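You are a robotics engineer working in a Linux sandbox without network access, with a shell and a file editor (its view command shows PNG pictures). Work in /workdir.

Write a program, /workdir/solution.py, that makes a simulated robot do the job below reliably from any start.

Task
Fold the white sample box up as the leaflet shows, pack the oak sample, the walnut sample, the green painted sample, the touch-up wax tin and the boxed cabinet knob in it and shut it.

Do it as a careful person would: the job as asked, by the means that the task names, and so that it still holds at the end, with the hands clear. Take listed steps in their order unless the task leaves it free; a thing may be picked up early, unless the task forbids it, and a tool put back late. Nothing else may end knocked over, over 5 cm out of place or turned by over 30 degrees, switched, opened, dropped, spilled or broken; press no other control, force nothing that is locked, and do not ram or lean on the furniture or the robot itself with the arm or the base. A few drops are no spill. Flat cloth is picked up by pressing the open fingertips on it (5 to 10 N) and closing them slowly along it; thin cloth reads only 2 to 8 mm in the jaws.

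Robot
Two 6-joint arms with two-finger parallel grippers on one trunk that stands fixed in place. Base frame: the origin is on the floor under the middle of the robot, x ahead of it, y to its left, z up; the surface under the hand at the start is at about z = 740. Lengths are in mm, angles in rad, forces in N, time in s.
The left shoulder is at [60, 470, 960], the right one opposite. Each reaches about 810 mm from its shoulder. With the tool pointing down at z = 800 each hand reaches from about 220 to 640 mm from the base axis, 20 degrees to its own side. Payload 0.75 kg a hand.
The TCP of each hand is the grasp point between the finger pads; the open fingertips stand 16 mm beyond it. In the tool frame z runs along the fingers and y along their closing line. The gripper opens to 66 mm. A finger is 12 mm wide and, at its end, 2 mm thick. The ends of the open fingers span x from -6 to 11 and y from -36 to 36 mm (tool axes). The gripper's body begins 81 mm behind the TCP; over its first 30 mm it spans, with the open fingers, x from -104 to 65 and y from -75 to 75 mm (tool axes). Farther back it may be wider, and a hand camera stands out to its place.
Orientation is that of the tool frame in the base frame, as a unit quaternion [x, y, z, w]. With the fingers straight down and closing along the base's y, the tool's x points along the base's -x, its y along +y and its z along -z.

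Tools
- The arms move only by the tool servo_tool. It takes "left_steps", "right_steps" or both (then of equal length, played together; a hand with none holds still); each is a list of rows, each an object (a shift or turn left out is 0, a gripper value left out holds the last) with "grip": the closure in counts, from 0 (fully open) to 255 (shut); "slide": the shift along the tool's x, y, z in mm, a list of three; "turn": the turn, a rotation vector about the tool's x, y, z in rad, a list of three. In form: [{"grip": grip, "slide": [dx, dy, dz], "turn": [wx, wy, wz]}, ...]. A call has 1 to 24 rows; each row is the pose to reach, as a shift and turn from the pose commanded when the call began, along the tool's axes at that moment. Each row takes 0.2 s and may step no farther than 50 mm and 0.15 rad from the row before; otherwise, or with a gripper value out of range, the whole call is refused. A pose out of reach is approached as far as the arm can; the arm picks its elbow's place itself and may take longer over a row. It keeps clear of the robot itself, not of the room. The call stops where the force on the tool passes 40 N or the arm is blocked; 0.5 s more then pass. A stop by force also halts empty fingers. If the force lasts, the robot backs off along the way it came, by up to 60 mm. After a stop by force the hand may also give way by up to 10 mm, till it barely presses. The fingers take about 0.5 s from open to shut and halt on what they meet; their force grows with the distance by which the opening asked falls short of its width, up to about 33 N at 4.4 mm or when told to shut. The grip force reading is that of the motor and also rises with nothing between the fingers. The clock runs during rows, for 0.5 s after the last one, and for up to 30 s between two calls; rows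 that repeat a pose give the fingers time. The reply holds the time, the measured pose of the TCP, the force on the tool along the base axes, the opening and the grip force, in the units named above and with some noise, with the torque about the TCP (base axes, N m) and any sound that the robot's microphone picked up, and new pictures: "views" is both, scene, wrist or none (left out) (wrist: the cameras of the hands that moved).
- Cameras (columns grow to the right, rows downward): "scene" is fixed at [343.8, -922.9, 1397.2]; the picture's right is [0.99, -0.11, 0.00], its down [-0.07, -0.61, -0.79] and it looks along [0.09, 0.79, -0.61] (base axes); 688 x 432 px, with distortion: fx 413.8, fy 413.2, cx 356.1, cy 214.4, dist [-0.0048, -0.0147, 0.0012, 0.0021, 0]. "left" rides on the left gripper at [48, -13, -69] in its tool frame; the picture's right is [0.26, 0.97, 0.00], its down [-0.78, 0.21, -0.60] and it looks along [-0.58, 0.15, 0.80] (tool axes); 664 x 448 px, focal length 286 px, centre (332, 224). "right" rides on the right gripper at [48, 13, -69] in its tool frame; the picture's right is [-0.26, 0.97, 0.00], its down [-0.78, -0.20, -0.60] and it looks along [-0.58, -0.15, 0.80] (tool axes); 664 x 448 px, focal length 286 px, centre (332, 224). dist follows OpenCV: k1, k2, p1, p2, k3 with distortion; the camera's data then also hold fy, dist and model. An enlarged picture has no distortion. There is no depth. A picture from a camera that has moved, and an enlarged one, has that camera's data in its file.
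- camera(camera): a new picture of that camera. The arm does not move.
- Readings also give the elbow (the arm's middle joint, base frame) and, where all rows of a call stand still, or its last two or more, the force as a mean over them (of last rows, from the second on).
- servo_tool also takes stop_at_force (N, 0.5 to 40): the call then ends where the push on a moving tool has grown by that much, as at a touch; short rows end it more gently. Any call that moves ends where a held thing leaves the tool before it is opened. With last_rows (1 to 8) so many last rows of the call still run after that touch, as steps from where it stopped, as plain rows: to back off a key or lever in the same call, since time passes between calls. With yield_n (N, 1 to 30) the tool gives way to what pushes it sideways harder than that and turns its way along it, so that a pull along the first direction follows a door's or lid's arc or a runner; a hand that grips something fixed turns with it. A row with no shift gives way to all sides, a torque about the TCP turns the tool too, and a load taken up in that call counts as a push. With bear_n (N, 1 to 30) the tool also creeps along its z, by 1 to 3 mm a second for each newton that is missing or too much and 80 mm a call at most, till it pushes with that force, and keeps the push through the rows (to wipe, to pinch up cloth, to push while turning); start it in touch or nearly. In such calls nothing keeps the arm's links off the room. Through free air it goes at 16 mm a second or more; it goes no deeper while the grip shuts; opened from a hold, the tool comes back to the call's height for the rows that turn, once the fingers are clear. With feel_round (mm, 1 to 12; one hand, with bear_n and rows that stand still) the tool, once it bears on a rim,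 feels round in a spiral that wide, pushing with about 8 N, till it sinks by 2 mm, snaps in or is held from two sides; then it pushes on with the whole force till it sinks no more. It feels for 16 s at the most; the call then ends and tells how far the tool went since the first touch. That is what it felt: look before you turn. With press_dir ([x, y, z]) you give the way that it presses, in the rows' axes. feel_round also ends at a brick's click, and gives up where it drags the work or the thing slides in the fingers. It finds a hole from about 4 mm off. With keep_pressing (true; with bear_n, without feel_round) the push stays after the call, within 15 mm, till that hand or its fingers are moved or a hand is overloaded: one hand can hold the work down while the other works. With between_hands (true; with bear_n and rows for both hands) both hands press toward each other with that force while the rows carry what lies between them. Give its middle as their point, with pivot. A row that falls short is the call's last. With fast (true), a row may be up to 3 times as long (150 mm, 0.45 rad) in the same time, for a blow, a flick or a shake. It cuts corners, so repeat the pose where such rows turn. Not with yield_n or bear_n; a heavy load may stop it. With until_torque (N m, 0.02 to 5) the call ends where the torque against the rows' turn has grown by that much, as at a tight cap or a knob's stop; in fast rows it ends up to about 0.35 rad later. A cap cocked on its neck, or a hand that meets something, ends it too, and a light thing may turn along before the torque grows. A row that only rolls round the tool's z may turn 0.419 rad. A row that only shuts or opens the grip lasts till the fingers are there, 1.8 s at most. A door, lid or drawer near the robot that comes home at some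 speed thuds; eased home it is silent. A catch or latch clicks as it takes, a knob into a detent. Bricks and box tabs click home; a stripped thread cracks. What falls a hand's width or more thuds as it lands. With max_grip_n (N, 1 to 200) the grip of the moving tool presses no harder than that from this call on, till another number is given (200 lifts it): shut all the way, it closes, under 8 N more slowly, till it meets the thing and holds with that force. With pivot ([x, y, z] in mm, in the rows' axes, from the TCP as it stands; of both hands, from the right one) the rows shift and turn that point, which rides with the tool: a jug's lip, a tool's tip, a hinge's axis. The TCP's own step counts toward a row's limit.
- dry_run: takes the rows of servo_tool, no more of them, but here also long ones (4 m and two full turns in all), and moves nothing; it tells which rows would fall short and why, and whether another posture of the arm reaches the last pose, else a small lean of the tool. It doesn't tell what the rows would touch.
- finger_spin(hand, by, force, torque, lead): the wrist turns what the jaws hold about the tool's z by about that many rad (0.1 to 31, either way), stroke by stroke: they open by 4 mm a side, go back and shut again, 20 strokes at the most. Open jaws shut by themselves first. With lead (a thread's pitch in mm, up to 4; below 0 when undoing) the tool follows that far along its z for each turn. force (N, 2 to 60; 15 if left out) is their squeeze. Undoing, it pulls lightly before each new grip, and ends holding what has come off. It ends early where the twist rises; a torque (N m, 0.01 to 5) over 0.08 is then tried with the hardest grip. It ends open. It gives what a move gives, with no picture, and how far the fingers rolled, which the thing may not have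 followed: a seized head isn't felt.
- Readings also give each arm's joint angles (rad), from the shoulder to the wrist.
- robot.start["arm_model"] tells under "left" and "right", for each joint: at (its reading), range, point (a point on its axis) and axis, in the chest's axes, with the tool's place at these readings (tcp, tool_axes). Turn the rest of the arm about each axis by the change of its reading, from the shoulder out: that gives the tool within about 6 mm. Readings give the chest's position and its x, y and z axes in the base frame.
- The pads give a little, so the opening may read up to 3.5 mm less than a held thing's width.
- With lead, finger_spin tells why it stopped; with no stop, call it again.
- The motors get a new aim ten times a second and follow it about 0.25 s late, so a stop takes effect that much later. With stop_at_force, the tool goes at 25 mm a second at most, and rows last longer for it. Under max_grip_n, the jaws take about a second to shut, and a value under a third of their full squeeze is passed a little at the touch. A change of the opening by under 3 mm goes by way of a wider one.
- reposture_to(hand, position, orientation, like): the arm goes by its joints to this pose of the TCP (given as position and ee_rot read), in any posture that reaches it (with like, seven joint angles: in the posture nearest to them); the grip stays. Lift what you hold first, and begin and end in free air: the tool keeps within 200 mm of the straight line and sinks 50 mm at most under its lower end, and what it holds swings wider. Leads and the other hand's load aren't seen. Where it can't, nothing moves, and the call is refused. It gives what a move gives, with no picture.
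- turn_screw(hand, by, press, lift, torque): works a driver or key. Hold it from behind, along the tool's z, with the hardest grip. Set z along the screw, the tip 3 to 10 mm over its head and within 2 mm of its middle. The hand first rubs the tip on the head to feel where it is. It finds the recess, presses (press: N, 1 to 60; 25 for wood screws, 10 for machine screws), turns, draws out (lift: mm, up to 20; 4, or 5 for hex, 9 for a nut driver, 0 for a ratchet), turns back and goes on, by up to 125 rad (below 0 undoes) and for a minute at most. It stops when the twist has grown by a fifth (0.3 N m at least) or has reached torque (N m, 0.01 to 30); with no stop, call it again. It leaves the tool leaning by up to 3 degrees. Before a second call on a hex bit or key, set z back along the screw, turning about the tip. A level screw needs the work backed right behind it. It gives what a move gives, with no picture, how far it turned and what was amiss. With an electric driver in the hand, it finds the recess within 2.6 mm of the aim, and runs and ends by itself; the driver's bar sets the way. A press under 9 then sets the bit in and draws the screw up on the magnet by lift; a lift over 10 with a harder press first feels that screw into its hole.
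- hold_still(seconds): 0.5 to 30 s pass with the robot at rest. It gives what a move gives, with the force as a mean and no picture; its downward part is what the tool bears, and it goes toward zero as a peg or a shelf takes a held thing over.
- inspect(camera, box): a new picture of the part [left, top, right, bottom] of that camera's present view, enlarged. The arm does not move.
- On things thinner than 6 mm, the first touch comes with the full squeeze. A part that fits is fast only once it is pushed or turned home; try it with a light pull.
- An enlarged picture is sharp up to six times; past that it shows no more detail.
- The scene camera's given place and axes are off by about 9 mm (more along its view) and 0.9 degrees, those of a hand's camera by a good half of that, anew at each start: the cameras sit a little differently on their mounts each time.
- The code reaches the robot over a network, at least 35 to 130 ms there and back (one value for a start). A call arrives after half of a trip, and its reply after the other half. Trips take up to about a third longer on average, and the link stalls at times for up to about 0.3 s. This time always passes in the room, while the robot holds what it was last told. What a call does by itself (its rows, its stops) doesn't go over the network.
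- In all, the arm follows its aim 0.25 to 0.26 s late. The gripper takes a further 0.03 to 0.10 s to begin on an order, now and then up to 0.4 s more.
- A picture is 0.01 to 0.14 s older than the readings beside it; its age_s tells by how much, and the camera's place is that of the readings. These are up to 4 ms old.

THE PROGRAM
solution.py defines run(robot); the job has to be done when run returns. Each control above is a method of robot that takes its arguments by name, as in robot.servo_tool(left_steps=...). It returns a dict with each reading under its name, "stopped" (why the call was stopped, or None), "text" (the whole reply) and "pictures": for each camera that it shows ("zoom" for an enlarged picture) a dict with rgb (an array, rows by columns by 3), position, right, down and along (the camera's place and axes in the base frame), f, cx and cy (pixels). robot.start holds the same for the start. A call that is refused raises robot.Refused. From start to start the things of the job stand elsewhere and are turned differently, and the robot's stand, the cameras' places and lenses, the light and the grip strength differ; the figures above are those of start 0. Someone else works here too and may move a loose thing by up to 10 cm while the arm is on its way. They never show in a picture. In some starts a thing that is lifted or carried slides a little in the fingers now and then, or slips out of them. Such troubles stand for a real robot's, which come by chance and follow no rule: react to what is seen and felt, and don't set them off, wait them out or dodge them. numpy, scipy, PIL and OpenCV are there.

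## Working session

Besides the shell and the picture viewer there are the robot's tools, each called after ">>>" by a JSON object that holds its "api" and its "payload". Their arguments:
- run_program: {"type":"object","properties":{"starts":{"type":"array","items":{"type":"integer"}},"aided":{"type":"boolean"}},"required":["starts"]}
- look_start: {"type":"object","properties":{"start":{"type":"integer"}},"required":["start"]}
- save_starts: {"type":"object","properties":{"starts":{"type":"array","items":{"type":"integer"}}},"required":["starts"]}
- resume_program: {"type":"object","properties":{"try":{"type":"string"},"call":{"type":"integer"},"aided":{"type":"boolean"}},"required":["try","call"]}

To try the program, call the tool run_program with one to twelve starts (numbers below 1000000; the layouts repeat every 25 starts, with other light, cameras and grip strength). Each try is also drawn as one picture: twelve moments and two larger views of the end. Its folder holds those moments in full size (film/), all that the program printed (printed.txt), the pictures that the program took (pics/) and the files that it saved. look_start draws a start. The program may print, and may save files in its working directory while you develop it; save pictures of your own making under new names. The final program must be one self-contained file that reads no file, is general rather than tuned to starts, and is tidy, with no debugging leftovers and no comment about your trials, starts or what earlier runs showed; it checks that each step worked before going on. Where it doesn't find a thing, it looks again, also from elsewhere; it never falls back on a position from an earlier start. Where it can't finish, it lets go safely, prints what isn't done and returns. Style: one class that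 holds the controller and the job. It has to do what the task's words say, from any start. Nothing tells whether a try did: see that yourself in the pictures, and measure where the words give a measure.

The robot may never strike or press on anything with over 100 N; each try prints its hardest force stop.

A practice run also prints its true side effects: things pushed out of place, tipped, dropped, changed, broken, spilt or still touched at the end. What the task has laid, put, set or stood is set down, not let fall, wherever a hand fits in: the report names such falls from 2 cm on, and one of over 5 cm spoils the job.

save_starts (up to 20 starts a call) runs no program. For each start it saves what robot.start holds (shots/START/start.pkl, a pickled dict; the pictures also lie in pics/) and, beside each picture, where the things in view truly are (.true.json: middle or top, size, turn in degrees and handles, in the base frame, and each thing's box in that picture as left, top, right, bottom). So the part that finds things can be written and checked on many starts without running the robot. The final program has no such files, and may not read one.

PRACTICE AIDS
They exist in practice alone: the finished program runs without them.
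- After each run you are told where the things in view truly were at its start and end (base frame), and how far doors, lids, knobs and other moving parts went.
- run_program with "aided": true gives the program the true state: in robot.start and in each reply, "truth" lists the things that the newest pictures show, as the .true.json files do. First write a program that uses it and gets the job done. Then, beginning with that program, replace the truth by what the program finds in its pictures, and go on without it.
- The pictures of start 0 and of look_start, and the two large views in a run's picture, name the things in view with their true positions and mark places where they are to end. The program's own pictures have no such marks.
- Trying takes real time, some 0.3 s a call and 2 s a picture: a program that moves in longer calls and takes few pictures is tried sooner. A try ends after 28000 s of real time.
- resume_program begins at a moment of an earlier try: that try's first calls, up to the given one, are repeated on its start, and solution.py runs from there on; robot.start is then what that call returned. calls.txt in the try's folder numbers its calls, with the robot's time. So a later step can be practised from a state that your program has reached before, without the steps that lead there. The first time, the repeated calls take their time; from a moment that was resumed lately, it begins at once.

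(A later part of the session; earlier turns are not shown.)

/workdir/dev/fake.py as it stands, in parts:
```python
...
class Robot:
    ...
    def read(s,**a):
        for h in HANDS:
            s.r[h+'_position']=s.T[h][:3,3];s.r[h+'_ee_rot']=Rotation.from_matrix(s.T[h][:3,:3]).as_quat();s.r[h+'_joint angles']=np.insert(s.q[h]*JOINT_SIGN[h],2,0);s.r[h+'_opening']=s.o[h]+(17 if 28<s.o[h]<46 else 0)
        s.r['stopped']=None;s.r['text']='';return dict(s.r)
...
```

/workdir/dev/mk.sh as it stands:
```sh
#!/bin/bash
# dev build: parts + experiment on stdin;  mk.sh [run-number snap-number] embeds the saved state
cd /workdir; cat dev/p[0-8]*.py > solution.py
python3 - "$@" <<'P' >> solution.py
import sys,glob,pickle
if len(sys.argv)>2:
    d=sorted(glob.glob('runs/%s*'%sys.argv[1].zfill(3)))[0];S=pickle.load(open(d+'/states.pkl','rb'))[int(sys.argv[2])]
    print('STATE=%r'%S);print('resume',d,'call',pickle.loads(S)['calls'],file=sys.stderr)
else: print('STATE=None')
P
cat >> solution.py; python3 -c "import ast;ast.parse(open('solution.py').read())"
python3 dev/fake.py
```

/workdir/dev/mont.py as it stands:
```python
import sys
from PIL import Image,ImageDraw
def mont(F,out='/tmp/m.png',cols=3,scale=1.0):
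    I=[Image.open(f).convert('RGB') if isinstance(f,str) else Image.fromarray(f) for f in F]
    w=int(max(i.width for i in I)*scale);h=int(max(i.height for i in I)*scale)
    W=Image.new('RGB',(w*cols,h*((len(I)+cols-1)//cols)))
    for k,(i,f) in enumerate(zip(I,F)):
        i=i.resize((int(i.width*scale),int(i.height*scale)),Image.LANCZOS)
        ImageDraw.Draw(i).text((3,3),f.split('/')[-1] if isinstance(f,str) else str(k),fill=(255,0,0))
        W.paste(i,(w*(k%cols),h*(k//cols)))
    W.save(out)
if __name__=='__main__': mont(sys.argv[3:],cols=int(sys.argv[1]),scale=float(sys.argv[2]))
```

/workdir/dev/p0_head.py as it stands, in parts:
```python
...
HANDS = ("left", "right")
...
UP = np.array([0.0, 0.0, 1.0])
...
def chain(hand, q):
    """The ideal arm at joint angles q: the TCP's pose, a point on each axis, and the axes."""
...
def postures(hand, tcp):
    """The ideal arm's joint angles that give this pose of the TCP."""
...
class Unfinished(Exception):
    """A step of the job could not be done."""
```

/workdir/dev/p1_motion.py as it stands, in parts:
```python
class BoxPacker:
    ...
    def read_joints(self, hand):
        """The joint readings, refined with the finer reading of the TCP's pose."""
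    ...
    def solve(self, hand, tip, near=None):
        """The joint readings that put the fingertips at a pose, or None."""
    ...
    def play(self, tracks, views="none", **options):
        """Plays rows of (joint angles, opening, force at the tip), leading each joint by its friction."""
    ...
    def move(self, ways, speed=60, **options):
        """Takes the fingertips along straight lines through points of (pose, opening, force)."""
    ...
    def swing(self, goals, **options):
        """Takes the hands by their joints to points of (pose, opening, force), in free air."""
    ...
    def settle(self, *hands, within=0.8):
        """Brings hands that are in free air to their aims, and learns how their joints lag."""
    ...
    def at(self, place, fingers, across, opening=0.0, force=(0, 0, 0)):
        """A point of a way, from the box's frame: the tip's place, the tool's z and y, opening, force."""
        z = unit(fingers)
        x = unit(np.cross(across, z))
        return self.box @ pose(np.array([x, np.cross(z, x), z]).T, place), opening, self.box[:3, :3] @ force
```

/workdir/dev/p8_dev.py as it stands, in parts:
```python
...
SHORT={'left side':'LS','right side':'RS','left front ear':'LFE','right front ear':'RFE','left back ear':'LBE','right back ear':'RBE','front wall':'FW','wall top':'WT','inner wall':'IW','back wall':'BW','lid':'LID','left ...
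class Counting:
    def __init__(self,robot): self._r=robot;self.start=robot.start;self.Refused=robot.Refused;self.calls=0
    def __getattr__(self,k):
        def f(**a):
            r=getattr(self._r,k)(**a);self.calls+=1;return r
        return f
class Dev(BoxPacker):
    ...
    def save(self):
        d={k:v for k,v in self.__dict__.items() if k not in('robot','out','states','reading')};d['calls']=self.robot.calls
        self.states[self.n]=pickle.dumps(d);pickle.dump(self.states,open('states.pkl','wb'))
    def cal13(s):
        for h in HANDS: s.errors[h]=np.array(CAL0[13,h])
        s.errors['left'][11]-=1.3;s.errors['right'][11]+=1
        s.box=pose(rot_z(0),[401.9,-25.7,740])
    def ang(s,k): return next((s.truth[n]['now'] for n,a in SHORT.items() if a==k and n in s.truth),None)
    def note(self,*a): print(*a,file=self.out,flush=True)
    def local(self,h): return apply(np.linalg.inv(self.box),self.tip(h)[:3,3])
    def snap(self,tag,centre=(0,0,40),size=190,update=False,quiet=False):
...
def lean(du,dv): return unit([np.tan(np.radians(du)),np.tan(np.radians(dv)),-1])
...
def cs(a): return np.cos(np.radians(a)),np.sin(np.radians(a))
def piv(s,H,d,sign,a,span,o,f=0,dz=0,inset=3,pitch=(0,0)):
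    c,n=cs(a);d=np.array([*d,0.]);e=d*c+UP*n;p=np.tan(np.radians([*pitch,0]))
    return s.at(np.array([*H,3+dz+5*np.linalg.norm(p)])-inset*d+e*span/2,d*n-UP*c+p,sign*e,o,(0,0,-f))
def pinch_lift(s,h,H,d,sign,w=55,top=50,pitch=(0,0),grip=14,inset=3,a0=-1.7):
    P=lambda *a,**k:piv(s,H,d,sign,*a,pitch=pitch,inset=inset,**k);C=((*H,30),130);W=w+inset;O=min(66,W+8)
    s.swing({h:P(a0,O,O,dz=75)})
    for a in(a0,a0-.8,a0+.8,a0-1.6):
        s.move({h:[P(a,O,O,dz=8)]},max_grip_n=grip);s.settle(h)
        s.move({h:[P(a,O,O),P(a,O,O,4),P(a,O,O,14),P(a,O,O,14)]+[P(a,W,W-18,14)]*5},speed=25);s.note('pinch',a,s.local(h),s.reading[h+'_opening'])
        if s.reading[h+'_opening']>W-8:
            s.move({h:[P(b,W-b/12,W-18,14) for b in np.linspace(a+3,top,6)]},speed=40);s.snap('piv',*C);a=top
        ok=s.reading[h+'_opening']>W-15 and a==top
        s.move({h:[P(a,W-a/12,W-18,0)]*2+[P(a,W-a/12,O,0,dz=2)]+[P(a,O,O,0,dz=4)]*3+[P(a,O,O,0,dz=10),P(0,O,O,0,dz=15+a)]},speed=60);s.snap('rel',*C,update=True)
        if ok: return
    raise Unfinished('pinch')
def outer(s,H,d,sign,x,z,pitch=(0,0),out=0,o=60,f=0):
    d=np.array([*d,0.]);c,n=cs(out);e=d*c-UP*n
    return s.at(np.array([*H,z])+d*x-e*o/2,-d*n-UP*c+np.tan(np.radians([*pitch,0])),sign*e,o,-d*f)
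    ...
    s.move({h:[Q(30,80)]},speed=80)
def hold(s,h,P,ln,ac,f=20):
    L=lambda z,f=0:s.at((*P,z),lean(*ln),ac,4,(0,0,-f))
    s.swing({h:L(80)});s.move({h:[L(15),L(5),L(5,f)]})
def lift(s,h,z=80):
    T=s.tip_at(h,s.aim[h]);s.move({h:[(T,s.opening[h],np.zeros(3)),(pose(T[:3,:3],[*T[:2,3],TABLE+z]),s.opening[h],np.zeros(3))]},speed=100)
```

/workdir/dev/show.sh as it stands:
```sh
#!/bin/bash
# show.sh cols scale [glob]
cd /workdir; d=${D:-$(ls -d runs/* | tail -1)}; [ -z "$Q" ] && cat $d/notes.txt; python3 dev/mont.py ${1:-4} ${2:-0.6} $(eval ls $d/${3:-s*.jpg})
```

View /tmp/m.png

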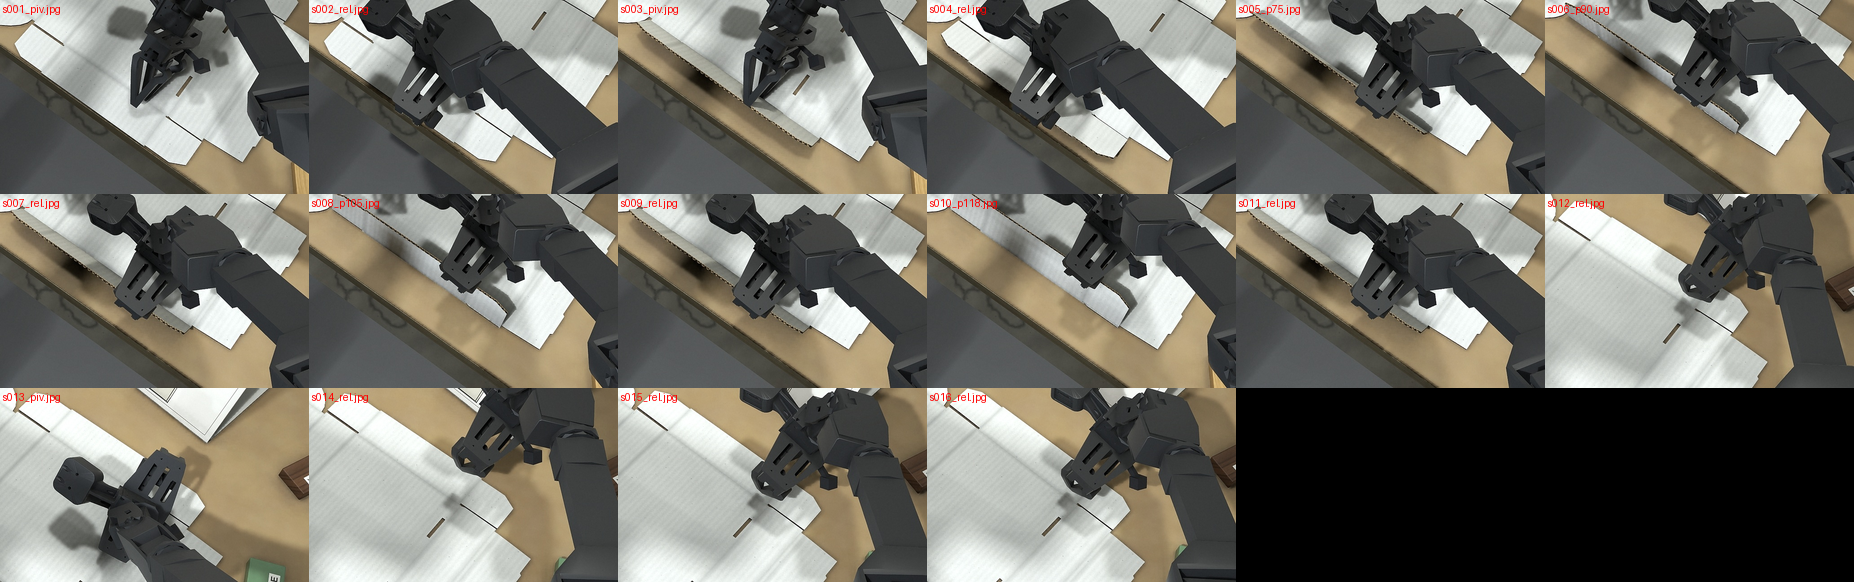

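```bash
cd /workdir; dev/mk.sh 19 11 <<'E' | tail -3
def run(robot):
    s=Dev(robot);h='right';H=(-111.5,-60);d=(-1,0);r=41;C=((*H,30),130)
    Q=lambda x,z,f=0:outer(s,H,d,1,x,z,(0,12),0,o=0,f=f)
    A=lambda a:Q(r*cs(a)[0]+3*cs(a)[1],2.5+r*cs(a)[1]-1.5*cs(a)[0])
    s.move({h:[outer(s,H,d,1,40,70,(0,12)),Q(55,70),Q(50,30)]})
    for top,wait in((112,10),(130,0),(150,0),(170,0),(176,10)):
        s.move({h:[A(a) for a in np.linspace(50,top,6)]},speed=40);s.snap('p%d'%top,*C)
        if wait: s.reading=s.robot.hold_still(seconds=wait)
        s.move({h:[A(a) for a in np.linspace(top,35,6)]},speed=60);s.snap('rel',*C,update=True)
    s.reading=s.robot.hold_still(seconds=20);s.snap('wait',*C)
E
```

```text
fake okresume runs/019_start13 call 38
```

>>> {"api": "resume_program", "payload": {"try": "019_start13", "call": 38, "aided": true}}

```text
start 13: the program ran to its end; ended at 122 s after 25 calls; force stops 0; side effects: sample box is still touched; picture: runs/020_start13/film.png
truly, at the start (base frame, mm): white sample box middle [402.0, -26.0, 741.0], turned 0.0 degrees; oak sample middle [318.0, -321.0, 749.0], turned 34.0 degrees; white sample box inside top [402.0, -24.0, 743.0], turned 0.0 degrees; walnut sample middle [674.0, -273.0, 749.0], turned -25.0 degrees; green painted sample middle [477.0, -297.0, 749.0], turned 20.0 degrees; touch-up wax tin middle [464.0, 543.0, 750.0], turned -27.0 degrees; boxed cabinet knob middle [399.0, 433.0, 752.0], turned 70.0 degrees; white sample box left front ear middle [263.0, -143.0, 741.0], turned to -0.0 degrees (shut 90.0, open 0.0); white sample box front wall middle [402.0, -145.0, 741.0], turned to -0.0 degrees (shut 90.0, open 0.0); white sample box wall top middle [402.0, -176.0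, 741.0], turned to -0.0 degrees (shut 90.0, open 0.0); white sample box lid middle [402.0, 208.0, 741.0], turned to 0.0 degrees (shut 90.0, open 0.0); white sample box inner wall middle [402.0, -206.0, 741.0], turned to -0.0 degrees (shut 90.0, open 0.0); white sample box left lid wing middle [274.0, 211.0, 741.0], turned to 0.0 degrees (shut 90.0, open 0.0); white sample box left side middle [263.0, -26.0, 741.0], turned to 0.0 degrees (shut 90.0, open 0.0); white sample box back wall middle [402.0, 94.0, 741.0], turned to -0.0 degrees (shut 90.0, open 0.0); white sample box lid flap middle [402.0, 317.0, 741.0], turned to 0.0 degrees (shut 90.0, open 0.0)
truly, at the end (base frame, mm): white sample box middle [410.0, -20.0, 741.0], turned -1.0 degrees; white sample box inside top [410.0, -18.0, 743.0], turned -1.0 degrees; walnut sample middle [674.0, -273.0, 749.0], turned -25.0 degrees; green painted sample middle [477.0, -297.0, 749.0], turned 20.0 degrees; touch-up wax tin middle [464.0, 543.0, 750.0], turned -27.0 degrees; boxed cabinet knob middle [399.0, 433.0, 752.0], turned 70.0 degrees; white sample box back wall middle [411.0, 100.0, 742.0], turned to 0.2 degrees (shut 90.0, open 0.0); white sample box left front ear middle [280.0, -128.0, 771.0], turned to -42.9 degrees (shut 90.0, open 0.0); white sample box left side middle [301.0, -19.0, 769.0], turned to 95.5 degrees (shut 90.0, open 0.0); white sample box right back ear middle [550.0, 97.0, 742.0], turned to 0.9 degrees (shut 90.0, open 0.0); white sample box left back ear middle [282.0, 91.0, 771.0], turned to -42.9 degrees (shut 90.0, open 0.0); white sample box lid middle [412.0, 214.0, 742.0], turned to -0.2 degrees (shut 90.0, open 0.0); white sample box right side middle [549.0, -21.0, 742.0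], turned to 0.1 degrees (shut 90.0, open 0.0); white sample box front wall middle [409.0, -139.0, 742.0], turned to -0.0 degrees (shut 90.0, open 0.0); white sample box wall top middle [409.0, -170.0, 742.0], turned to -0.0 degrees (shut 90.0, open 0.0); white sample box right lid wing middle [541.0, 216.0, 742.0], turned to 0.0 degrees (shut 90.0, open 0.0)
truly, parts that move: white sample box left front ear turns from 90 (shut) to 0 (open) degrees: -0 at the start, -76.1 to -0 on the way, -42.9 at the end; white sample box front wall turns from 90 (shut) to 0 (open) degrees: -0 at the start, -0 to 0.1 on the way, -0 at the end; white sample box wall top turns from 90 (shut) to 0 (open) degrees: -0 at the start, -0 to -0 on the way, -0 at the end; white sample box lid turns from 90 (shut) to 0 (open) degrees: 0 at the start, -0.3 to 0 on the way, -0.2 at the end; white sample box inner wall turns from 90 (shut) to 0 (open) degrees: -0 at the start, -0 to -0 on the way, -0 at the end; white sample box left lid wing turns from 90 (shut) to 0 (open) degrees: 0 at the start, 0 to 0.1 on the way, 0.1 at the end; white sample box left side turns from 90 (shut) to 0 (open) degrees: 0 at the start, 0 to 160.3 on the way, 95.5 at the end; white sample box back wall turns from 90 (shut) to 0 (open) degrees: -0 at the start, -0 to 0.2 on the way, 0.2 at the end
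```

```bash
cd /workdir; dev/show.sh 6 0.45; d=$(ls -d runs/* | tail -1); echo $d; head -2 $d/calls.txt; tail -1 $d/calls.txt
```

```text
12 p112 t58 L [18.3 82.4  4.9] 4.3 R [-102.9  -55.9   45.5] 0.0 | [[410, -20, 741], -1, 0] LS105
13 rel t71 L [18.3 82.3  5. ] 4.5 R [-155.8  -56.5   29.1] 0.0 | [[410, -20, 741], -1, 0] LS46
14 p130 t73 L [18.3 82.2  5. ] 4.3 R [-96.  -54.8  38.7] 0.0 | [[410, -20, 741], -1, 0] LS116
15 rel t75 L [18.3 82.2  5. ] 4.5 R [-153.7  -56.2   30.1] 0.0 | [[410, -20, 741], -1, 0] LS50
16 p150 t78 L [18.3 82.2  5. ] 4.5 R [-87.1 -51.9  29.2] 0.0 | [[410, -20, 741], -1, 0] LS135 LBE-1
17 rel t79 L [18.3 82.2  5. ] 4.3 R [-146.9  -57.3   27.6] 0.0 | [[410, -20, 741], -1, 0] LS69 LFE-1 LBE-1
18 p170 t82 L [18.7 82.5  4.9] 4.6 R [-83.  -52.1  24.9] 0.0 | [[410, -20, 741], -1, 0] LS144 LFE-17 LBE-17
19 rel t85 L [18.5 82.4  5. ] 4.3 R [-146.5  -58.    27.3] 0.0 | [[410, -20, 741], -1, 0] LS76 LFE-10 LBE-10
20 p176 t88 L [18.7 82.5  4.9] 4.6 R [-80.6 -52.4  22.9] 0.0 | [[410, -20, 741], -1, 0] LS148 LFE-31 LBE-31
21 rel t101 L [18.7 82.5  4.9] 4.3 R [-146.7  -58.7   26.6] 0.0 | [[410, -19, 741], -1, 0] LS95 LFE-43 LBE-42
22 wait t122 L [18.  82.   4.9] 4.3 R [-149.2  -61.4   23.7] 0.0 | [[410, -20, 741], -1, 0] LS95 LFE-42 LBE-42
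runs/020_start13
1 2.4 s servo_tool
2 5.8 s servo_tool
63 121.8 s inspect
```

```bash
cd /workdir; dev/mk.sh <<'E' | tail -3
def run(robot):
    s=Dev(robot);s.cal13();h='right'
    hold(s,'left',(-40,70),(10,-25),(1,1,0))
    H,d,sign,k=(111.5,-80),(1,0),-1,'RS'
    for pitch in((0,12),(0,22)):
      P=lambda *a,**k:piv(s,H,d,sign,*a,pitch=pitch,**k);C=((*H,30),130)
      s.swing({h:P(-2,64,66,dz=60)})
      for grip,a0,f in((9,-1.2,22),(9,-2,22),(9,-2.8,22),(9,-3.6,22),(6,-1.2,22),(6,-2,22),(6,-2.8,22),(6,-3.6,22)):
        s.move({h:[P(a0,64,66,dz=8)]},max_grip_n=grip);s.settle(h)
        s.move({h:[P(a0,64,66),P(a0,64,66,4),P(a0,64,66,f)]},speed=25);z=s.local(h);t=s.reading['time_s']
        s.move({h:[P(a0,58,45,f)]*6},speed=25);o=s.reading['right_opening'],s.reading.get('right_finger_force');z1=s.local(h);t=s.reading['time_s']-t;F=s.reading['right_ft_force']
        s.move({h:[P(10,58,45,f)]},speed=30);s.snap('piv',*C,quiet=True)
        s.note(pitch[1],grip,a0,f,z,z1,F,'%.1fs'%t,o,'->',s.reading['right_opening'],s.ang(k))
        s.move({h:[P(-2,58,45,f),P(-2,58,45,0)]});s.move({h:[P(0,64,66,dz=2)]*4+[P(0,64,66,dz=10),P(-5,24,66,dz=10),P(-5,24,66,dz=5),P(-5,24,66,8,dz=5),P(-5,24,66,dz=15)]});s.snap('rel',*C,update=True,quiet=True);s.note('    ',s.box[:2,3],s.ang(k))
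      lift(s,h)
E
```

```text
call 151 after snap 28 hands 135 slab 54 low 4
call 161 after snap 30 hands 136 slab 54 low 2
fake ok
```

>>> {"api": "run_program", "payload": {"starts": [13], "aided": true}}

```text
start 13: the program ran to its end; ended at 217 s after 191 calls; force stops 0; side effects: sample box is still touched; picture: runs/021_start13/film.png
truly, at the start (base frame, mm): white sample box middle [402.0, -26.0, 741.0], turned 0.0 degrees; oak sample middle [318.0, -321.0, 749.0], turned 34.0 degrees; white sample box inside top [402.0, -24.0, 743.0], turned 0.0 degrees; walnut sample middle [674.0, -273.0, 749.0], turned -25.0 degrees; green painted sample middle [477.0, -297.0, 749.0], turned 20.0 degrees; touch-up wax tin middle [464.0, 543.0, 750.0], turned -27.0 degrees; boxed cabinet knob middle [399.0, 433.0, 752.0], turned 70.0 degrees; white sample box left front ear middle [263.0, -143.0, 741.0], turned to -0.0 degrees (shut 90.0, open 0.0); white sample box front wall middle [402.0, -145.0, 741.0], turned to -0.0 degrees (shut 90.0, open 0.0); white sample box wall top middle [402.0, -176.0, 741.0], turned to -0.0 degrees (shut 90.0, open 0.0); white sample box lid middle [402.0, 208.0, 741.0], turned to 0.0 degrees (shut 90.0, open 0.0); white sample box inner wall middle [402.0, -206.0, 741.0], turned to -0.0 degrees (shut 90.0, open 0.0); white sample box left lid wing middle [274.0, 211.0, 741.0], turned to 0.0 degrees (shut 90.0, open 0.0); white sample box left side middle [263.0, -26.0, 741.0], turned to 0.0 degrees (shut 90.0, open 0.0); white sample box back wall middle [402.0, 94.0, 741.0], turned to -0.0 degrees (shut 90.0, open 0.0); white sample box lid flap middle [402.0, 317.0, 741.0], turned to 0.0 degrees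 (shut 90.0, open 0.0)
truly, at the end (base frame, mm): white sample box middle [392.0, -43.0, 741.0], turned -10.0 degrees; oak sample middle [318.0, -321.0, 749.0], turned 34.0 degrees; white sample box inside top [392.0, -41.0, 743.0], turned -10.0 degrees; walnut sample middle [674.0, -273.0, 749.0], turned -25.0 degrees; green painted sample middle [477.0, -297.0, 749.0], turned 20.0 degrees; touch-up wax tin middle [464.0, 543.0, 750.0], turned -27.0 degrees; boxed cabinet knob middle [399.0, 433.0, 752.0], turned 70.0 degrees; white sample box back wall middle [412.0, 75.0, 741.0], turned to 0.0 degrees (shut 90.0, open 0.0); white sample box left back ear middle [275.0, 97.0, 742.0], turned to 0.1 degrees (shut 90.0, open 0.0); white sample box right front ear middle [509.0, -182.0, 742.0], turned to 0.8 degrees (shut 90.0, open 0.0); white sample box left side middle [255.0, -19.0, 742.0], turned to 0.1 degrees (shut 90.0, open 0.0); white sample box right side middle [529.0, -66.0, 741.0], turned to 0.0 degrees (shut 90.0, open 0.0); white sample box front wall middle [372.0, -160.0, 742.0], turned to 0.0 degrees (shut 90.0, open 0.0); white sample box lid middle [432.0, 187.0, 741.0], turned to -0.0 degrees (shut 90.0, open 0.0); white sample box wall top middle [367.0, -191.0, 742.0], turned to -0.0 degrees (shut 90.0, open 0.0); white sample box left lid wing middle [306.0, 213.0, 742.0], turned to 0.0 degrees (shut 90.0, open 0.0)
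truly, parts that move: white sample box left front ear turns from 90 (shut) to 0 (open) degrees: -0 at the start, -0 to -0 on the way, -0 at the end; white sample box front wall turns from 90 (shut) to 0 (open) degrees: -0 at the start, -0 to 0.2 on the way, 0 at the end; white sample box wall top turns from 90 (shut) to 0 (open) degrees: -0 at the start, -0 to -0 on the way, -0 at the end; white sample box lid turns from 90 (shut) to 0 (open) degrees: 0 at the start, -0.2 to 0 on the way, -0 at the end; white sample box inner wall turns from 90 (shut) to 0 (open) degrees: -0 at the start, -0 to -0 on the way, -0 at the end; white sample box left lid wing turns from 90 (shut) to 0 (open) degrees: 0 at the start, 0 to 0 on the way, 0 at the end; white sample box left side turns from 90 (shut) to 0 (open) degrees: 0 at the start, 0 to 0.1 on the way, 0.1 at the end; white sample box back wall turns from 90 (shut) to 0 (open) degrees: -0 at the start, -0 to 0.2 on the way, 0 at the end
STOPPED stopped in row 3 (right hand): the held thing left the tool; the commanded pose is now the measured one
```

```bash
cd /workdir; dev/show.sh 6 0.45 | paste - -
```

```text
12 9 -1.2 22 [137.1 -80.3   2.9] [135.3 -80.6   3. ] [12.4, 8.1, 13.1] 1.8s (61.5, 8.8) -> 60.4 12.2	     [400.4 -27.2] 0.0
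12 9 -2 22 [139.8 -80.7   2.3] [136.5 -80.8   2.5] [7.9, 4.3, 17.0] 1.7s (59.5, 6.0) -> 58.9 12.9	     [398.8 -28.6] 0.0
12 9 -2.8 22 [139.3 -79.7   2.5] [137.7 -80.4   2.6] [6.8, 5.1, 11.9] 1.8s (58.0, 8.4) -> 52.5 11.3	     [396.2 -31. ] 0.0
12 9 -3.6 22 [142.1 -78.6   2.7] [139.3 -79.9   2.6] [12.9, 6.2, 14.0] 1.8s (54.8, 8.8) -> 53.1 11.2	     [392.4 -33. ] -0.0
12 6 -1.2 22 [139.7 -81.3   3. ] [136.5 -81.2   3.1] [5.8, 3.3, 14.0] 1.8s (58.9, 6.0) -> 46.5 0.0	     [394.4 -33. ] -0.0
12 6 -2 22 [142.2 -77.8   2.9] [136.8 -78.9   3. ] [6.6, 4.4, 12.1] 2.2s (57.1, 6.6) -> 50.7 0.0	     [393.2 -34. ] -0.0
12 6 -2.8 22 [140.4 -79.5   2.6] [138.2 -80.3   2.4] [8.6, 4.7, 13.9] 1.8s (58.6, 8.4) -> 57.6 11.9	     [390.2 -36.6] -0.0
12 6 -3.6 22 [138.8 -79.6   3.2] [141.4 -79.6   2.5] [13.1, 8.0, 12.1] 1.8s (57.8, 4.6) -> 45.1 0.0	     [390.  -36.6] -0.0
22 9 -1.2 22 [140.1 -78.4   4.1] [136.6 -78.7   4.2] [8.2, 6.1, 12.7] 1.8s (58.9, 8.4) -> 45.1 0.3	     [391. -37.] -0.0
22 9 -2 22 [140.5 -79.9   3.8] [137.  -80.3   3.8] [9.8, 6.7, 13.5] 1.8s (58.3, 8.9) -> 57.8 11.6	     [387.8 -38.4] -0.0
22 9 -2.8 22 [141.8 -79.4   3.7] [139.4 -80.    3.8] [7.8, 4.4, 13.4] 1.8s (56.7, 7.2) -> 55.2 10.8	     [384.8 -39.6] -0.0
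22 9 -3.6 22 [141.2 -79.8   4.1] [141.3 -81.    3.8] [10.1, 4.8, 14.4] 2.0s (53.2, 5.7) -> 52.0 10.5	     [382.6 -41. ] -0.0
22 6 -1.2 22 [138.5 -80.3   3.7] [136.1 -80.5   3.8] [8.9, 6.1, 12.7] 1.7s (60.8, 3.2) -> 45.4 0.3	     [383.8 -41. ] -0.0
22 6 -2 22 [139.5 -80.1   3.7] [136.7 -80.4   3.7] [7.6, 3.9, 14.1] 1.7s (59.5, 8.1) -> 58.9 10.0	     [387.2 -41. ] -0.0
22 6 -2.8 22 [141.8 -79.9   3.8] [138.9 -81.3   3.8] [5.1, 2.5, 12.2] 1.8s (57.0, 4.6) -> 44.9 0.0	     [389.  -41.6] -0.0
22 6 -3.6 22 [141.2 -79.7   4.1] [142.3 -80.3   4. ] [3.3, 2.1, 11.8] 1.8s (57.1, 4.4) -> 43.8 0.0	     [392.2 -42.8] 0.0
```

```bash
cd /workdir; python3 - <<'E'
p='/workdir/dev/p8_dev.py';t=open(p).read()
t=t.replace("    def cal13(s):","""    def play(s,tracks,**k):
        ok=super().play(tracks,**k)
        if ok:
            for h in HANDS: LOG.append((h,min(postures(h,s.sent[h]) or [s.aim[h]],key=lambda q:abs(q-s.aim[h]).sum()),s.read_joints(h),s.aim[h],s.reading[h+'_ft_force'],s.reading[h+'_torque'],s.push[h],h in tracks))
        return ok
    def cal13(s):""").replace("class Counting:","LOG=[]\nclass Counting:").replace("pickle.dump(self.states,open('states.pkl','wb'))","pickle.dump(self.states,open('states.pkl','wb'));pickle.dump(LOG,open('log.pkl','wb'))")
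a=t.index("def pinch_lift(");b=t.index("def hold(")
t=t[:a]+'''def pinch_lift(s,h,H,d,sign,w=55,top=45,pitch=(0,0),grip=11,inset=3,a0=-2.3,f=22):
    P=lambda *a,**k:piv(s,H,d,sign,*a,pitch=pitch,inset=inset,**k);C=((*H,30),130);W=w+inset;O=min(66,W+8)
    s.swing({h:P(a0,O,O,dz=75)})
    for a in(a0,a0-.6,a0+.6,a0-1.2):
        s.move({h:[P(a,O,O,dz=8)]},max_grip_n=grip);s.settle(h)
        s.move({h:[P(a,O,O),P(a,O,O,4),P(a,O,O,f)]+[P(a,W,W-18,f)]*6},speed=25);s.note('pinch',a,s.local(h),s.reading[h+'_opening'])
        if s.reading[h+'_opening']>W-8:
            s.move({h:[P(b,W-b/12,W-18,f) for b in np.linspace(a+3,top,6)]},speed=40);s.snap('piv',*C);a=top
        ok=s.reading[h+'_opening']>W-15 and a==top
        s.move({h:[P(a,W-a/12,W-18,0)]*2+[P(a,W-a/12,O,0,dz=2)]+[P(a,O,O,0,dz=4)]*3+[P(a,O,O,0,dz=10),P(0,O,O,0,dz=15+a)]},speed=60);s.snap('rel',*C,update=True)
        if ok: return
    raise Unfinished('pinch')
def outer(s,H,d,sign,x,z,pitch=(0,0),out=0,o=66,f=0,a=90):
    d=np.array([*d,0.]);c,n=cs(out);e=d*c-UP*n
    return s.at(np.array([*H,z+5*np.tan(np.radians(np.linalg.norm(pitch)))])+d*x-e*o/2,-d*n-UP*c+np.tan(np.radians([*pitch,0])),sign*e,o,(-d*cs(a)[1]+UP*cs(a)[0])*f)
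def push_up(s,h,H,d,sign,top,pitch=(0,0),w=55,out=0,F=4):
    Q=lambda x,z,f=0,a=90:outer(s,H,d,sign,x,z,pitch,out,f=f,a=a);C=((*H,30),130);r=w-13
    A=lambda a,f=0:Q(r*cs(a)[0]+1.5*cs(a)[1],1.5+r*cs(a)[1]-1.5*cs(a)[0],f,a)
    s.move({h:[Q(w+4,60),Q(w+4,5)]},speed=80)
    s.move({h:[Q(w*cs(a)[0]+1.5,max(5,w*cs(a)[1]-k),f) for a,k,f in((18,22,0),(30,19,1),(45,15,2),(60,12,2),(75,11,2))]+[A(a,F) for a in np.linspace(88,top,5)]},speed=40);s.snap('p%d'%top,*C)
    s.move({h:[A(a) for a in np.linspace(top,70,5)]+[Q(25,75)]},speed=80);s.snap('rel',*C,update=True)
def support(R,n,depth,o=0):
    b=depth/-R[2,2]
    return max(np.array([(x*(5+.3*k),y*(o/2+2+.33*k),-k) for k in(0,b) for x in(1,-1) for y in(1,-1)])@R.T@n)
def ear(s,h,su,sv,ln,ac,top=160,e0=-40,z=36,r=40):
    R=s.box[:3,:3].T@s.at((0,0,0),lean(*ln),ac)[0][:3,:3];C=((su*100,sv*88,30),110)
    def E(e,z=z,r=r):
        c,n=cs(e);N=np.array([-su*c,-sv*n,0])
        return s.at(np.array([su*116,sv*88.2,z])+r*np.array([-su*n,sv*c,0])-N*(1.5+support(R,N,18)),lean(*ln),ac,0)
    s.swing({h:E(e0,80)});s.move({h:[E(e0)]+[E(e) for e in np.linspace(e0,top,12)]},speed=60);s.snap('ear',*C)
    s.move({h:[E(e) for e in np.linspace(top,65,6)]+[E(65,80)]},speed=80);s.snap('rel',*C,update=True)
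'''+t[b:]
open(p,'w').write(t)
E
dev/mk.sh <<'E'
def run(robot):
    s=Dev(robot);s.cal13();h='right'
    hold(s,'left',(20,75),(10,-28),(1,1,0))
    pinch_lift(s,h,(-111.5,-80),(-1,0),1)
    push_up(s,h,(-111.5,-70),(-1,0),1,150,pitch=(0,10))
    lift(s,'left');hold(s,'left',(-40,75),(10,-28),(1,1,0))
    pinch_lift(s,h,(111.5,-80),(1,0),-1,pitch=(0,12))
    push_up(s,h,(111.5,-70),(1,0),-1,150,pitch=(0,18))
    ear(s,h,1,-1,(10,12),(-1,1,0))
    ear(s,h,-1,-1,(0,5),(-1,1,0),170)
E
```

```text
call 4 after snap 0 hands 72 slab 6 low 9
call 6 after snap 0 hands 73 slab 6 low 9
call 8 after snap 0 hands 73 slab 6 low 9
call 9 after snap 0 hands 72 slab -12 low 9
call 10 after snap 0 hands 35 slab 2 low 8
call 12 after snap 2 hands 73 slab 4 low 9
call 24 after snap 4 hands 120 slab 55 low 4
call 25 after snap 4 hands 59 slab 55 low -1
call 34 after snap 10 hands 7 slab 27 low 14
call 35 after snap 11 hands 7 slab 48 low 14
fake ok
```

```bash
cd /workdir; sed -i 's/ear(s,h,-1,-1,(0,5),(-1,1,0),170)/ear(s,h,-1,-1,(0,12),(0,1,0),170)/' solution.py; python3 dev/fake.py | tail -3
```

```text
call 24 after snap 4 hands 120 slab 55 low 4
call 25 after snap 4 hands 59 slab 55 low -1
fake ok
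```

>>> {"api": "run_program", "payload": {"starts": [13], "aided": true}}

```text
start 13: the program crashed; ended at 46 s after 30 calls; force stops 1, the hardest at 40 N; side effects: none; picture: runs/022_start13/film.png
truly, at the start (base frame, mm): white sample box middle [402.0, -26.0, 741.0], turned 0.0 degrees; oak sample middle [318.0, -321.0, 749.0], turned 34.0 degrees; white sample box inside top [402.0, -24.0, 743.0], turned 0.0 degrees; walnut sample middle [674.0, -273.0, 749.0], turned -25.0 degrees; green painted sample middle [477.0, -297.0, 749.0], turned 20.0 degrees; touch-up wax tin middle [464.0, 543.0, 750.0], turned -27.0 degrees; boxed cabinet knob middle [399.0, 433.0, 752.0], turned 70.0 degrees; white sample box left front ear middle [263.0, -143.0, 741.0], turned to -0.0 degrees (shut 90.0, open 0.0); white sample box front wall middle [402.0, -145.0, 741.0], turned to -0.0 degrees (shut 90.0, open 0.0); white sample box wall top middle [402.0, -176.0, 741.0], turned to -0.0 degrees (shut 90.0, open 0.0); white sample box lid middle [402.0, 208.0, 741.0], turned to 0.0 degrees (shut 90.0, open 0.0); white sample box inner wall middle [402.0, -206.0, 741.0], turned to -0.0 degrees (shut 90.0, open 0.0); white sample box left lid wing middle [274.0, 211.0, 741.0], turned to 0.0 degrees (shut 90.0, open 0.0); white sample box left side middle [263.0, -26.0, 741.0], turned to 0.0 degrees (shut 90.0, open 0.0); white sample box back wall middle [402.0, 94.0, 741.0], turned to -0.0 degrees (shut 90.0, open 0.0); white sample box lid flap middle [402.0, 317.0, 741.0], turned to 0.0 degrees (shut 90.0, open 0.0)
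truly, at the end (base frame, mm): white sample box middle [450.0, -9.0, 742.0], turned 14.0 degrees; oak sample middle [318.0, -321.0, 749.0], turned 34.0 degrees; white sample box inside top [450.0, -7.0, 743.0], turned 14.0 degrees; walnut sample middle [674.0, -273.0, 749.0], turned -25.0 degrees; green painted sample middle [477.0, -297.0, 749.0], turned 20.0 degrees; touch-up wax tin middle [464.0, 543.0, 750.0], turned -27.0 degrees; boxed cabinet knob middle [399.0, 433.0, 752.0], turned 70.0 degrees; white sample box back wall middle [420.0, 107.0, 742.0], turned to 0.0 degrees (shut 90.0, open 0.0); white sample box left side middle [316.0, -43.0, 749.0], turned to 16.4 degrees (shut 90.0, open 0.0); white sample box left back ear middle [287.0, 71.0, 750.0], turned to 1.2 degrees (shut 90.0, open 0.0); white sample box left front ear middle [346.0, -157.0, 749.0], turned to 0.0 degrees (shut 90.0, open 0.0); white sample box lid middle [392.0, 217.0, 741.0], turned to 0.0 degrees (shut 90.0, open 0.0); white sample box right back ear middle [555.0, 140.0, 742.0], turned to 1.0 degrees (shut 90.0, open 0.0); white sample box left lid wing middle [267.0, 188.0, 742.0], turned to 0.1 degrees (shut 90.0, open 0.0); white sample box right side middle [585.0, 26.0, 742.0], turned to 0.3 degrees (shut 90.0, open 0.0); white sample box front wall middle [480.0, -124.0, 742.0], turned to -0.1 degrees (shut 90.0, open 0.0)
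truly, parts that move: white sample box left front ear turns from 90 (shut) to 0 (open) degrees: -0 at the start, -0 to -0 on the way, 0 at the end; white sample box front wall turns from 90 (shut) to 0 (open) degrees: -0 at the start, -0.1 to 0.1 on the way, -0.1 at the end; white sample box wall top turns from 90 (shut) to 0 (open) degrees: -0 at the start, -0 to -0 on the way, -0 at the end; white sample box lid turns from 90 (shut) to 0 (open) degrees: 0 at the start, -0.1 to 0 on the way, 0 at the end; white sample box inner wall turns from 90 (shut) to 0 (open) degrees: -0 at the start, -0 to -0 on the way, -0 at the end; white sample box left lid wing turns from 90 (shut) to 0 (open) degrees: 0 at the start, 0 to 0.1 on the way, 0.1 at the end; white sample box left side turns from 90 (shut) to 0 (open) degrees: 0 at the start, 0 to 16.4 on the way, 16.4 at the end; white sample box back wall turns from 90 (shut) to 0 (open) degrees: -0 at the start, -0 to 0.1 on the way, 0 at the end
STOPPED stopped in row 11 (right hand): the force on the tool passed its limit at 40 N (the readings are from after the stop); the commanded pose is now the measured one
Traceback (most recent call last):
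  File "solution.py", line 351, in run
    pinch_lift(s,h,(111.5,-80),(1,0),-1,pitch=(0,12))
    ~~~~~~~~~~^^^^^^^^^^^^^^^^^^^^^^^^^^^^^^^^^^^^^^^
  File "solution.py", line 310, in pinch_lift
    s.swing({h:P(a0,O,O,dz=75)})
    ~~~~~~~^^^^^^^^^^^^^^^^^^^^^
  File "solution.py", line 213, in swing
    raise Unfinished("a hand cannot reach")
<run_path>.Unfinished: a hand cannot reach
```

```bash
cd /workdir; dev/show.sh 6 0.45
```

```text
pinch -2.3 [-141.8  -80.2    1.4] 66.0
1 piv t18 L [18.8 76.6  5.1] 4.2 R [-123.7  -79.7   18.3] 42.1 | [[402, -27, 741], 0, 0] 
2 rel t21 L [18.9 76.5  5. ] 4.0 R [-151.3  -79.9   63.7] 66.0 | [[402, -27, 741], 0, 0] 
pinch -2.9 [-136.8  -79.     1. ] 58.9
3 piv t30 L [18.4 77.2  5.4] 4.5 R [-130.9  -79.    20.9] 57.9 | [[402, -27, 741], 0, 0] LS15
4 rel t34 L [19.  77.1  5.9] 4.6 R [-142.9  -81.3   60.1] 65.7 | [[403, -27, 741], 0, 0] LS15
5 p150 t39 L [20.5 77.7  6.8] 4.6 R [-36.7 -76.7  21.1] 65.7 | [[450, -9, 742], 14, 0] LS16 LBE1 RBE1
6 rel t41 L [20.3 77.7  6.7] 4.6 R [-104.2  -72.1   72.8] 65.7 | [[450, -9, 742], 14, 0] LS16 LBE1 RBE1
```

View /tmp/m.png

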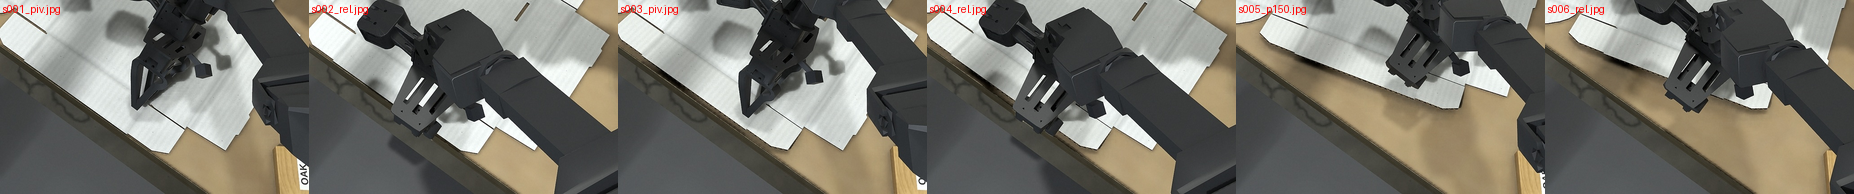

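```bash
cd /workdir; cat > /tmp/k.py <<'E'
exec(open('/workdir/dev/p0_head.py').read())
import pickle,sys
np.set_printoptions(precision=2,suppress=True,linewidth=220)
L=sum((pickle.load(open(f,'rb')) for f in sys.argv[1:]),[])
for hand in HANDS:
  E=[];T=[]
  for h,qc,q,aim,F,M,push,mv in L:
    if h!=hand: continue
    tcp,p,ax=chain(h,q);tau=-(np.cross(ax,tcp[:3,3]-p)@F/1000+ax@M);E.append(qc-q);T.append(tau)
    if mv: print(h[0],np.round(push),np.round(F),'e',np.round((qc-q)*1e3),'tau',tau,'miss',np.round((aim-q)*1e3))
  E=np.array(E);T=np.array(T)
  print([(np.polyfit(E[:,i],T[:,i],1),round(np.corrcoef(E[:,i],T[:,i])[0,1],2).item()) for i in range(6)])
E
python3 /tmp/k.py runs/022_start13/log.pkl
```

```text
l [0. 0. 0.] [ 2. -2.  3.] e [ -4.   8.   9. -15.  -7.  18.] tau [-0.01  1.72  1.65  0.14  0.51  0.02] miss [  0.  -3.   0. -11.  -3.  12.]
l [  0.   0. -20.] [-2.  5. 22.] e [-8. 53. 23. -4. 10. 10.] tau [-0.91 11.27  4.89  0.35  0.71  0.03] miss [ -4.   1.   5.  -8. -23.   3.]
[(array([-80.89,  -1.44]), -0.33), (array([167.53,   0.93]), 0.33), (array([3.92, 4.11]), 0.01), (array([-11.86,   0.34]), -0.29), (array([24.96,  0.45]), 0.26), (array([0.78, 0.06]), 0.05)]
r [0. 0. 0.] [1. 1. 3.] e [ 7.  9.  5.  1.  4. -8.] tau [ 0.19  1.23  1.15 -0.06  0.25 -0.11] miss [ 3. -2. -4.  5.  7. -2.]
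r [0. 0. 0.] [1. 1. 3.] e [ 5.  9. 10.  6. -5. -2.] tau [0.03 1.47 1.2  0.04 0.23 0.03] miss [ 0. -2.  1.  9. -1. -8.]
r [0. 0. 0.] [ 3.  7. -4.] e [  5. -14.  11.  11.  -4.  -9.] tau [-0.22 -0.23  2.16 -0.01  1.35 -0.02] miss [ 0. -3.  1.  4. -1. -0.]
r [0. 0. 0.] [ 3.  5. -4.] e [  5. -16.  11.  14.  -5.  -9.] tau [ 0.   -0.29  1.78  0.03  1.28 -0.01] miss [ 0. -2.  0.  4. -1. -0.]
r [0. 0. 0.] [ 3.  5. -4.] e [  5. -17.  11.  12.  -5.  -9.] tau [ 0.2  -0.55  1.53  0.14  1.14  0.04] miss [ 0. -2.  0. -1. -1. -1.]
r [0. 0. 0.] [ 3.  5. -4.] e [  4. -18.  11.  12.  -5.  -9.] tau [-0.1  -0.23  1.82  0.02  1.25 -0.01] miss [-0. -2.  0. -1. -1. -1.]
r [  0.   0. -22.] [ 2.  2. 20.] e [-13.  45.  -0.  12.  12. -19.] tau [ 0.34  8.74  5.09  0.49  0.56 -0.12] miss [ -9.   5. -13.   1.  10. -10.]
r [  0.   0. -22.] [-2. -9. 27.] e [  2.  59. -31. -12. -14. -10.] tau [ 1.36  9.62  1.13 -0.63 -4.3  -0.37] miss [  6.  20. -36.  -1.  58.   2.]
r [0. 0. 0.] [ 4.  6. -2.] e [-14.  -2. -12.   0.   7. -11.] tau [ 0.16 -0.01  2.13  0.03  1.33  0.04] miss [-19.  15. -23.  -6.  11. -15.]
r [0. 0. 0.] [0. 1. 2.] e [-10.  19.  -9.   3.   2. -13.] tau [-0.12  0.93  0.8  -0.04  0.17  0.02] miss [-15.  14. -20.  -3.   5. -17.]
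r [0. 0. 0.] [-4. -6.  3.] e [-24.  20. -27.  13.   8. -34.] tau [-0.18 -0.26 -2.49 -0.17 -1.4  -0.05] miss [-15.   6. -14.   7.   3. -20.]
r [0. 0. 0.] [-3. -5.  2.] e [-23.  21. -28.  13.   7. -28.] tau [-0.15 -0.21 -2.09 -0.1  -1.27 -0.04] miss [-6.  3. -7. -2. -0. -6.]
r [0. 0. 0.] [-4. -6.  3.] e [-22.  18. -24.  11.   5. -28.] tau [-0.44 -0.09 -2.26 -0.18 -1.28 -0.02] miss [ 0. -2.  3. -4. -2. -2.]
r [  0.   0. -22.] [-3. -2. 23.] e [-22.  53.  -5.  14.  11. -21.] tau [-0.74  9.3   3.8   0.43 -0.16 -0.08] miss [-0. -2.  2.  1.  4.  6.]
r [0. 0. 0.] [ 4.  6. -3.] e [ -4.  -9.  -7.  13.  16. -14.] tau [ 0.1  -0.27  2.04  0.04  1.39  0.06] miss [ -8.   2. -16.  17.  19. -20.]
r [0. 0. 0.] [1. 0. 2.] e [ -8.  12.  -4.  37.  22. -39.] tau [ 0.25  0.87  0.67  0.04  0.13 -0.  ] miss [ -8.   1. -13.  34.  25. -33.]
r [ 2. -0. -3.] [-5. -5.  2.] e [ -9.  17. -26.  14.  19. -10.] tau [-0.14 -0.27 -2.26  0.04 -1.41 -0.06] miss [ 13.   1. -18.  14.  30.  -4.]
r [0. 0. 0.] [ 5.  5. -3.] e [ -3.  -9.  -6.  20.  22. -14.] tau [ 0.64 -0.26  2.01  0.16  1.43  0.06] miss [ -8.   2. -15.  24.  19. -20.]
[(array([15.68,  0.14]), 0.39), (array([124.93,   0.28]), 0.84), (array([86.89,  1.53]), 0.63), (array([10.74, -0.09]), 0.48), (array([26.6 , -0.06]), 0.19), (array([-0.  , -0.04]), -0.0)]
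```

```bash
cd /workdir; dev/mk.sh <<'E' | tail -3
def run(robot):
    s=Dev(robot);s.cal13();g=np.random.default_rng(1)
    for k in range(25):
        G={}
        for h,sg in(('left',1),('right',-1)):
            while 1:
                a=g.uniform(-1.3,1.3)+sg*-.7;p=np.array([g.uniform(-70,110),sg*g.uniform(150,450),g.uniform(70,220)]);ln=lean(g.uniform(-10,30),-sg*g.uniform(-5,35));ac=(-np.sin(a),np.cos(a),0)
                P=[s.at(p+g.normal(size=3)*12*i,ln,ac,30) for i in(0,1,1)]
                if all(s.solve(h,x[0]) is not None and s.solve(h,x[0])[2]>.6 for x in P): G[h]=P;break
        s.swing({h:G[h][0] for h in G})
        for i in(1,2): s.move({h:[G[h][i]] for h in G},speed=40)
    s.snap('end')
E
```

```text
fake ok
```

>>> {"api": "run_program", "payload": {"starts": [13], "aided": true}}

```text
start 13: the program ran to its end; ended at 136 s after 76 calls; force stops 0; side effects: none; picture: runs/023_start13/film.png
truly, at the start (base frame, mm): white sample box middle [402.0, -26.0, 741.0], turned 0.0 degrees; oak sample middle [318.0, -321.0, 749.0], turned 34.0 degrees; white sample box inside top [402.0, -24.0, 743.0], turned 0.0 degrees; walnut sample middle [674.0, -273.0, 749.0], turned -25.0 degrees; green painted sample middle [477.0, -297.0, 749.0], turned 20.0 degrees; touch-up wax tin middle [464.0, 543.0, 750.0], turned -27.0 degrees; boxed cabinet knob middle [399.0, 433.0, 752.0], turned 70.0 degrees; white sample box left front ear middle [263.0, -143.0, 741.0], turned to -0.0 degrees (shut 90.0, open 0.0); white sample box front wall middle [402.0, -145.0, 741.0], turned to -0.0 degrees (shut 90.0, open 0.0); white sample box wall top middle [402.0, -176.0, 741.0], turned to -0.0 degrees (shut 90.0, open 0.0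); white sample box lid middle [402.0, 208.0, 741.0], turned to 0.0 degrees (shut 90.0, open 0.0); white sample box inner wall middle [402.0, -206.0, 741.0], turned to -0.0 degrees (shut 90.0, open 0.0); white sample box left lid wing middle [274.0, 211.0, 741.0], turned to 0.0 degrees (shut 90.0, open 0.0); white sample box left side middle [263.0, -26.0, 741.0], turned to 0.0 degrees (shut 90.0, open 0.0); white sample box back wall middle [402.0, 94.0, 741.0], turned to -0.0 degrees (shut 90.0, open 0.0); white sample box lid flap middle [402.0, 317.0, 741.0], turned to 0.0 degrees (shut 90.0, open 0.0)
truly, at the end (base frame, mm): white sample box middle [402.0, -26.0, 741.0], turned 0.0 degrees; oak sample middle [318.0, -321.0, 749.0], turned 34.0 degrees; white sample box inside top [402.0, -24.0, 743.0], turned 0.0 degrees; walnut sample middle [674.0, -273.0, 749.0], turned -25.0 degrees; green painted sample middle [477.0, -297.0, 749.0], turned 20.0 degrees; touch-up wax tin middle [464.0, 543.0, 750.0], turned -27.0 degrees; boxed cabinet knob middle [399.0, 433.0, 752.0], turned 70.0 degrees; white sample box lid flap middle [402.0, 317.0, 741.0], turned to 0.0 degrees (shut 90.0, open 0.0); white sample box lid middle [402.0, 208.0, 741.0], turned to 0.0 degrees (shut 90.0, open 0.0); white sample box right lid wing middle [531.0, 211.0, 741.0], turned to 0.0 degrees (shut 90.0, open 0.0); white sample box inner wall middle [402.0, -206.0, 741.0], turned to -0.0 degrees (shut 90.0, open 0.0); white sample box wall top middle [402.0, -176.0, 741.0], turned to -0.0 degrees (shut 90.0, open 0.0); white sample box left lid wing middle [274.0, 211.0, 741.0], turned to 0.0 degrees (shut 90.0, open 0.0); white sample box front wall middle [402.0, -145.0, 741.0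], turned to -0.0 degrees (shut 90.0, open 0.0); white sample box right front ear middle [541.0, -144.0, 741.0], turned to -0.0 degrees (shut 90.0, open 0.0); white sample box back wall middle [402.0, 94.0, 741.0], turned to -0.0 degrees (shut 90.0, open 0.0)
truly, parts that move: white sample box left front ear turns from 90 (shut) to 0 (open) degrees: -0 at the start, -0 to -0 on the way, -0 at the end; white sample box front wall turns from 90 (shut) to 0 (open) degrees: -0 at the start, -0 to -0 on the way, -0 at the end; white sample box wall top turns from 90 (shut) to 0 (open) degrees: -0 at the start, -0 to -0 on the way, -0 at the end; white sample box lid turns from 90 (shut) to 0 (open) degrees: 0 at the start, 0 to 0 on the way, 0 at the end; white sample box inner wall turns from 90 (shut) to 0 (open) degrees: -0 at the start, -0 to -0 on the way, -0 at the end; white sample box left lid wing turns from 90 (shut) to 0 (open) degrees: 0 at the start, 0 to 0 on the way, 0 at the end; white sample box left side turns from 90 (shut) to 0 (open) degrees: 0 at the start, 0 to 0 on the way, 0 at the end; white sample box back wall turns from 90 (shut) to 0 (open) degrees: -0 at the start, -0 to -0 on the way, -0 at the end
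```

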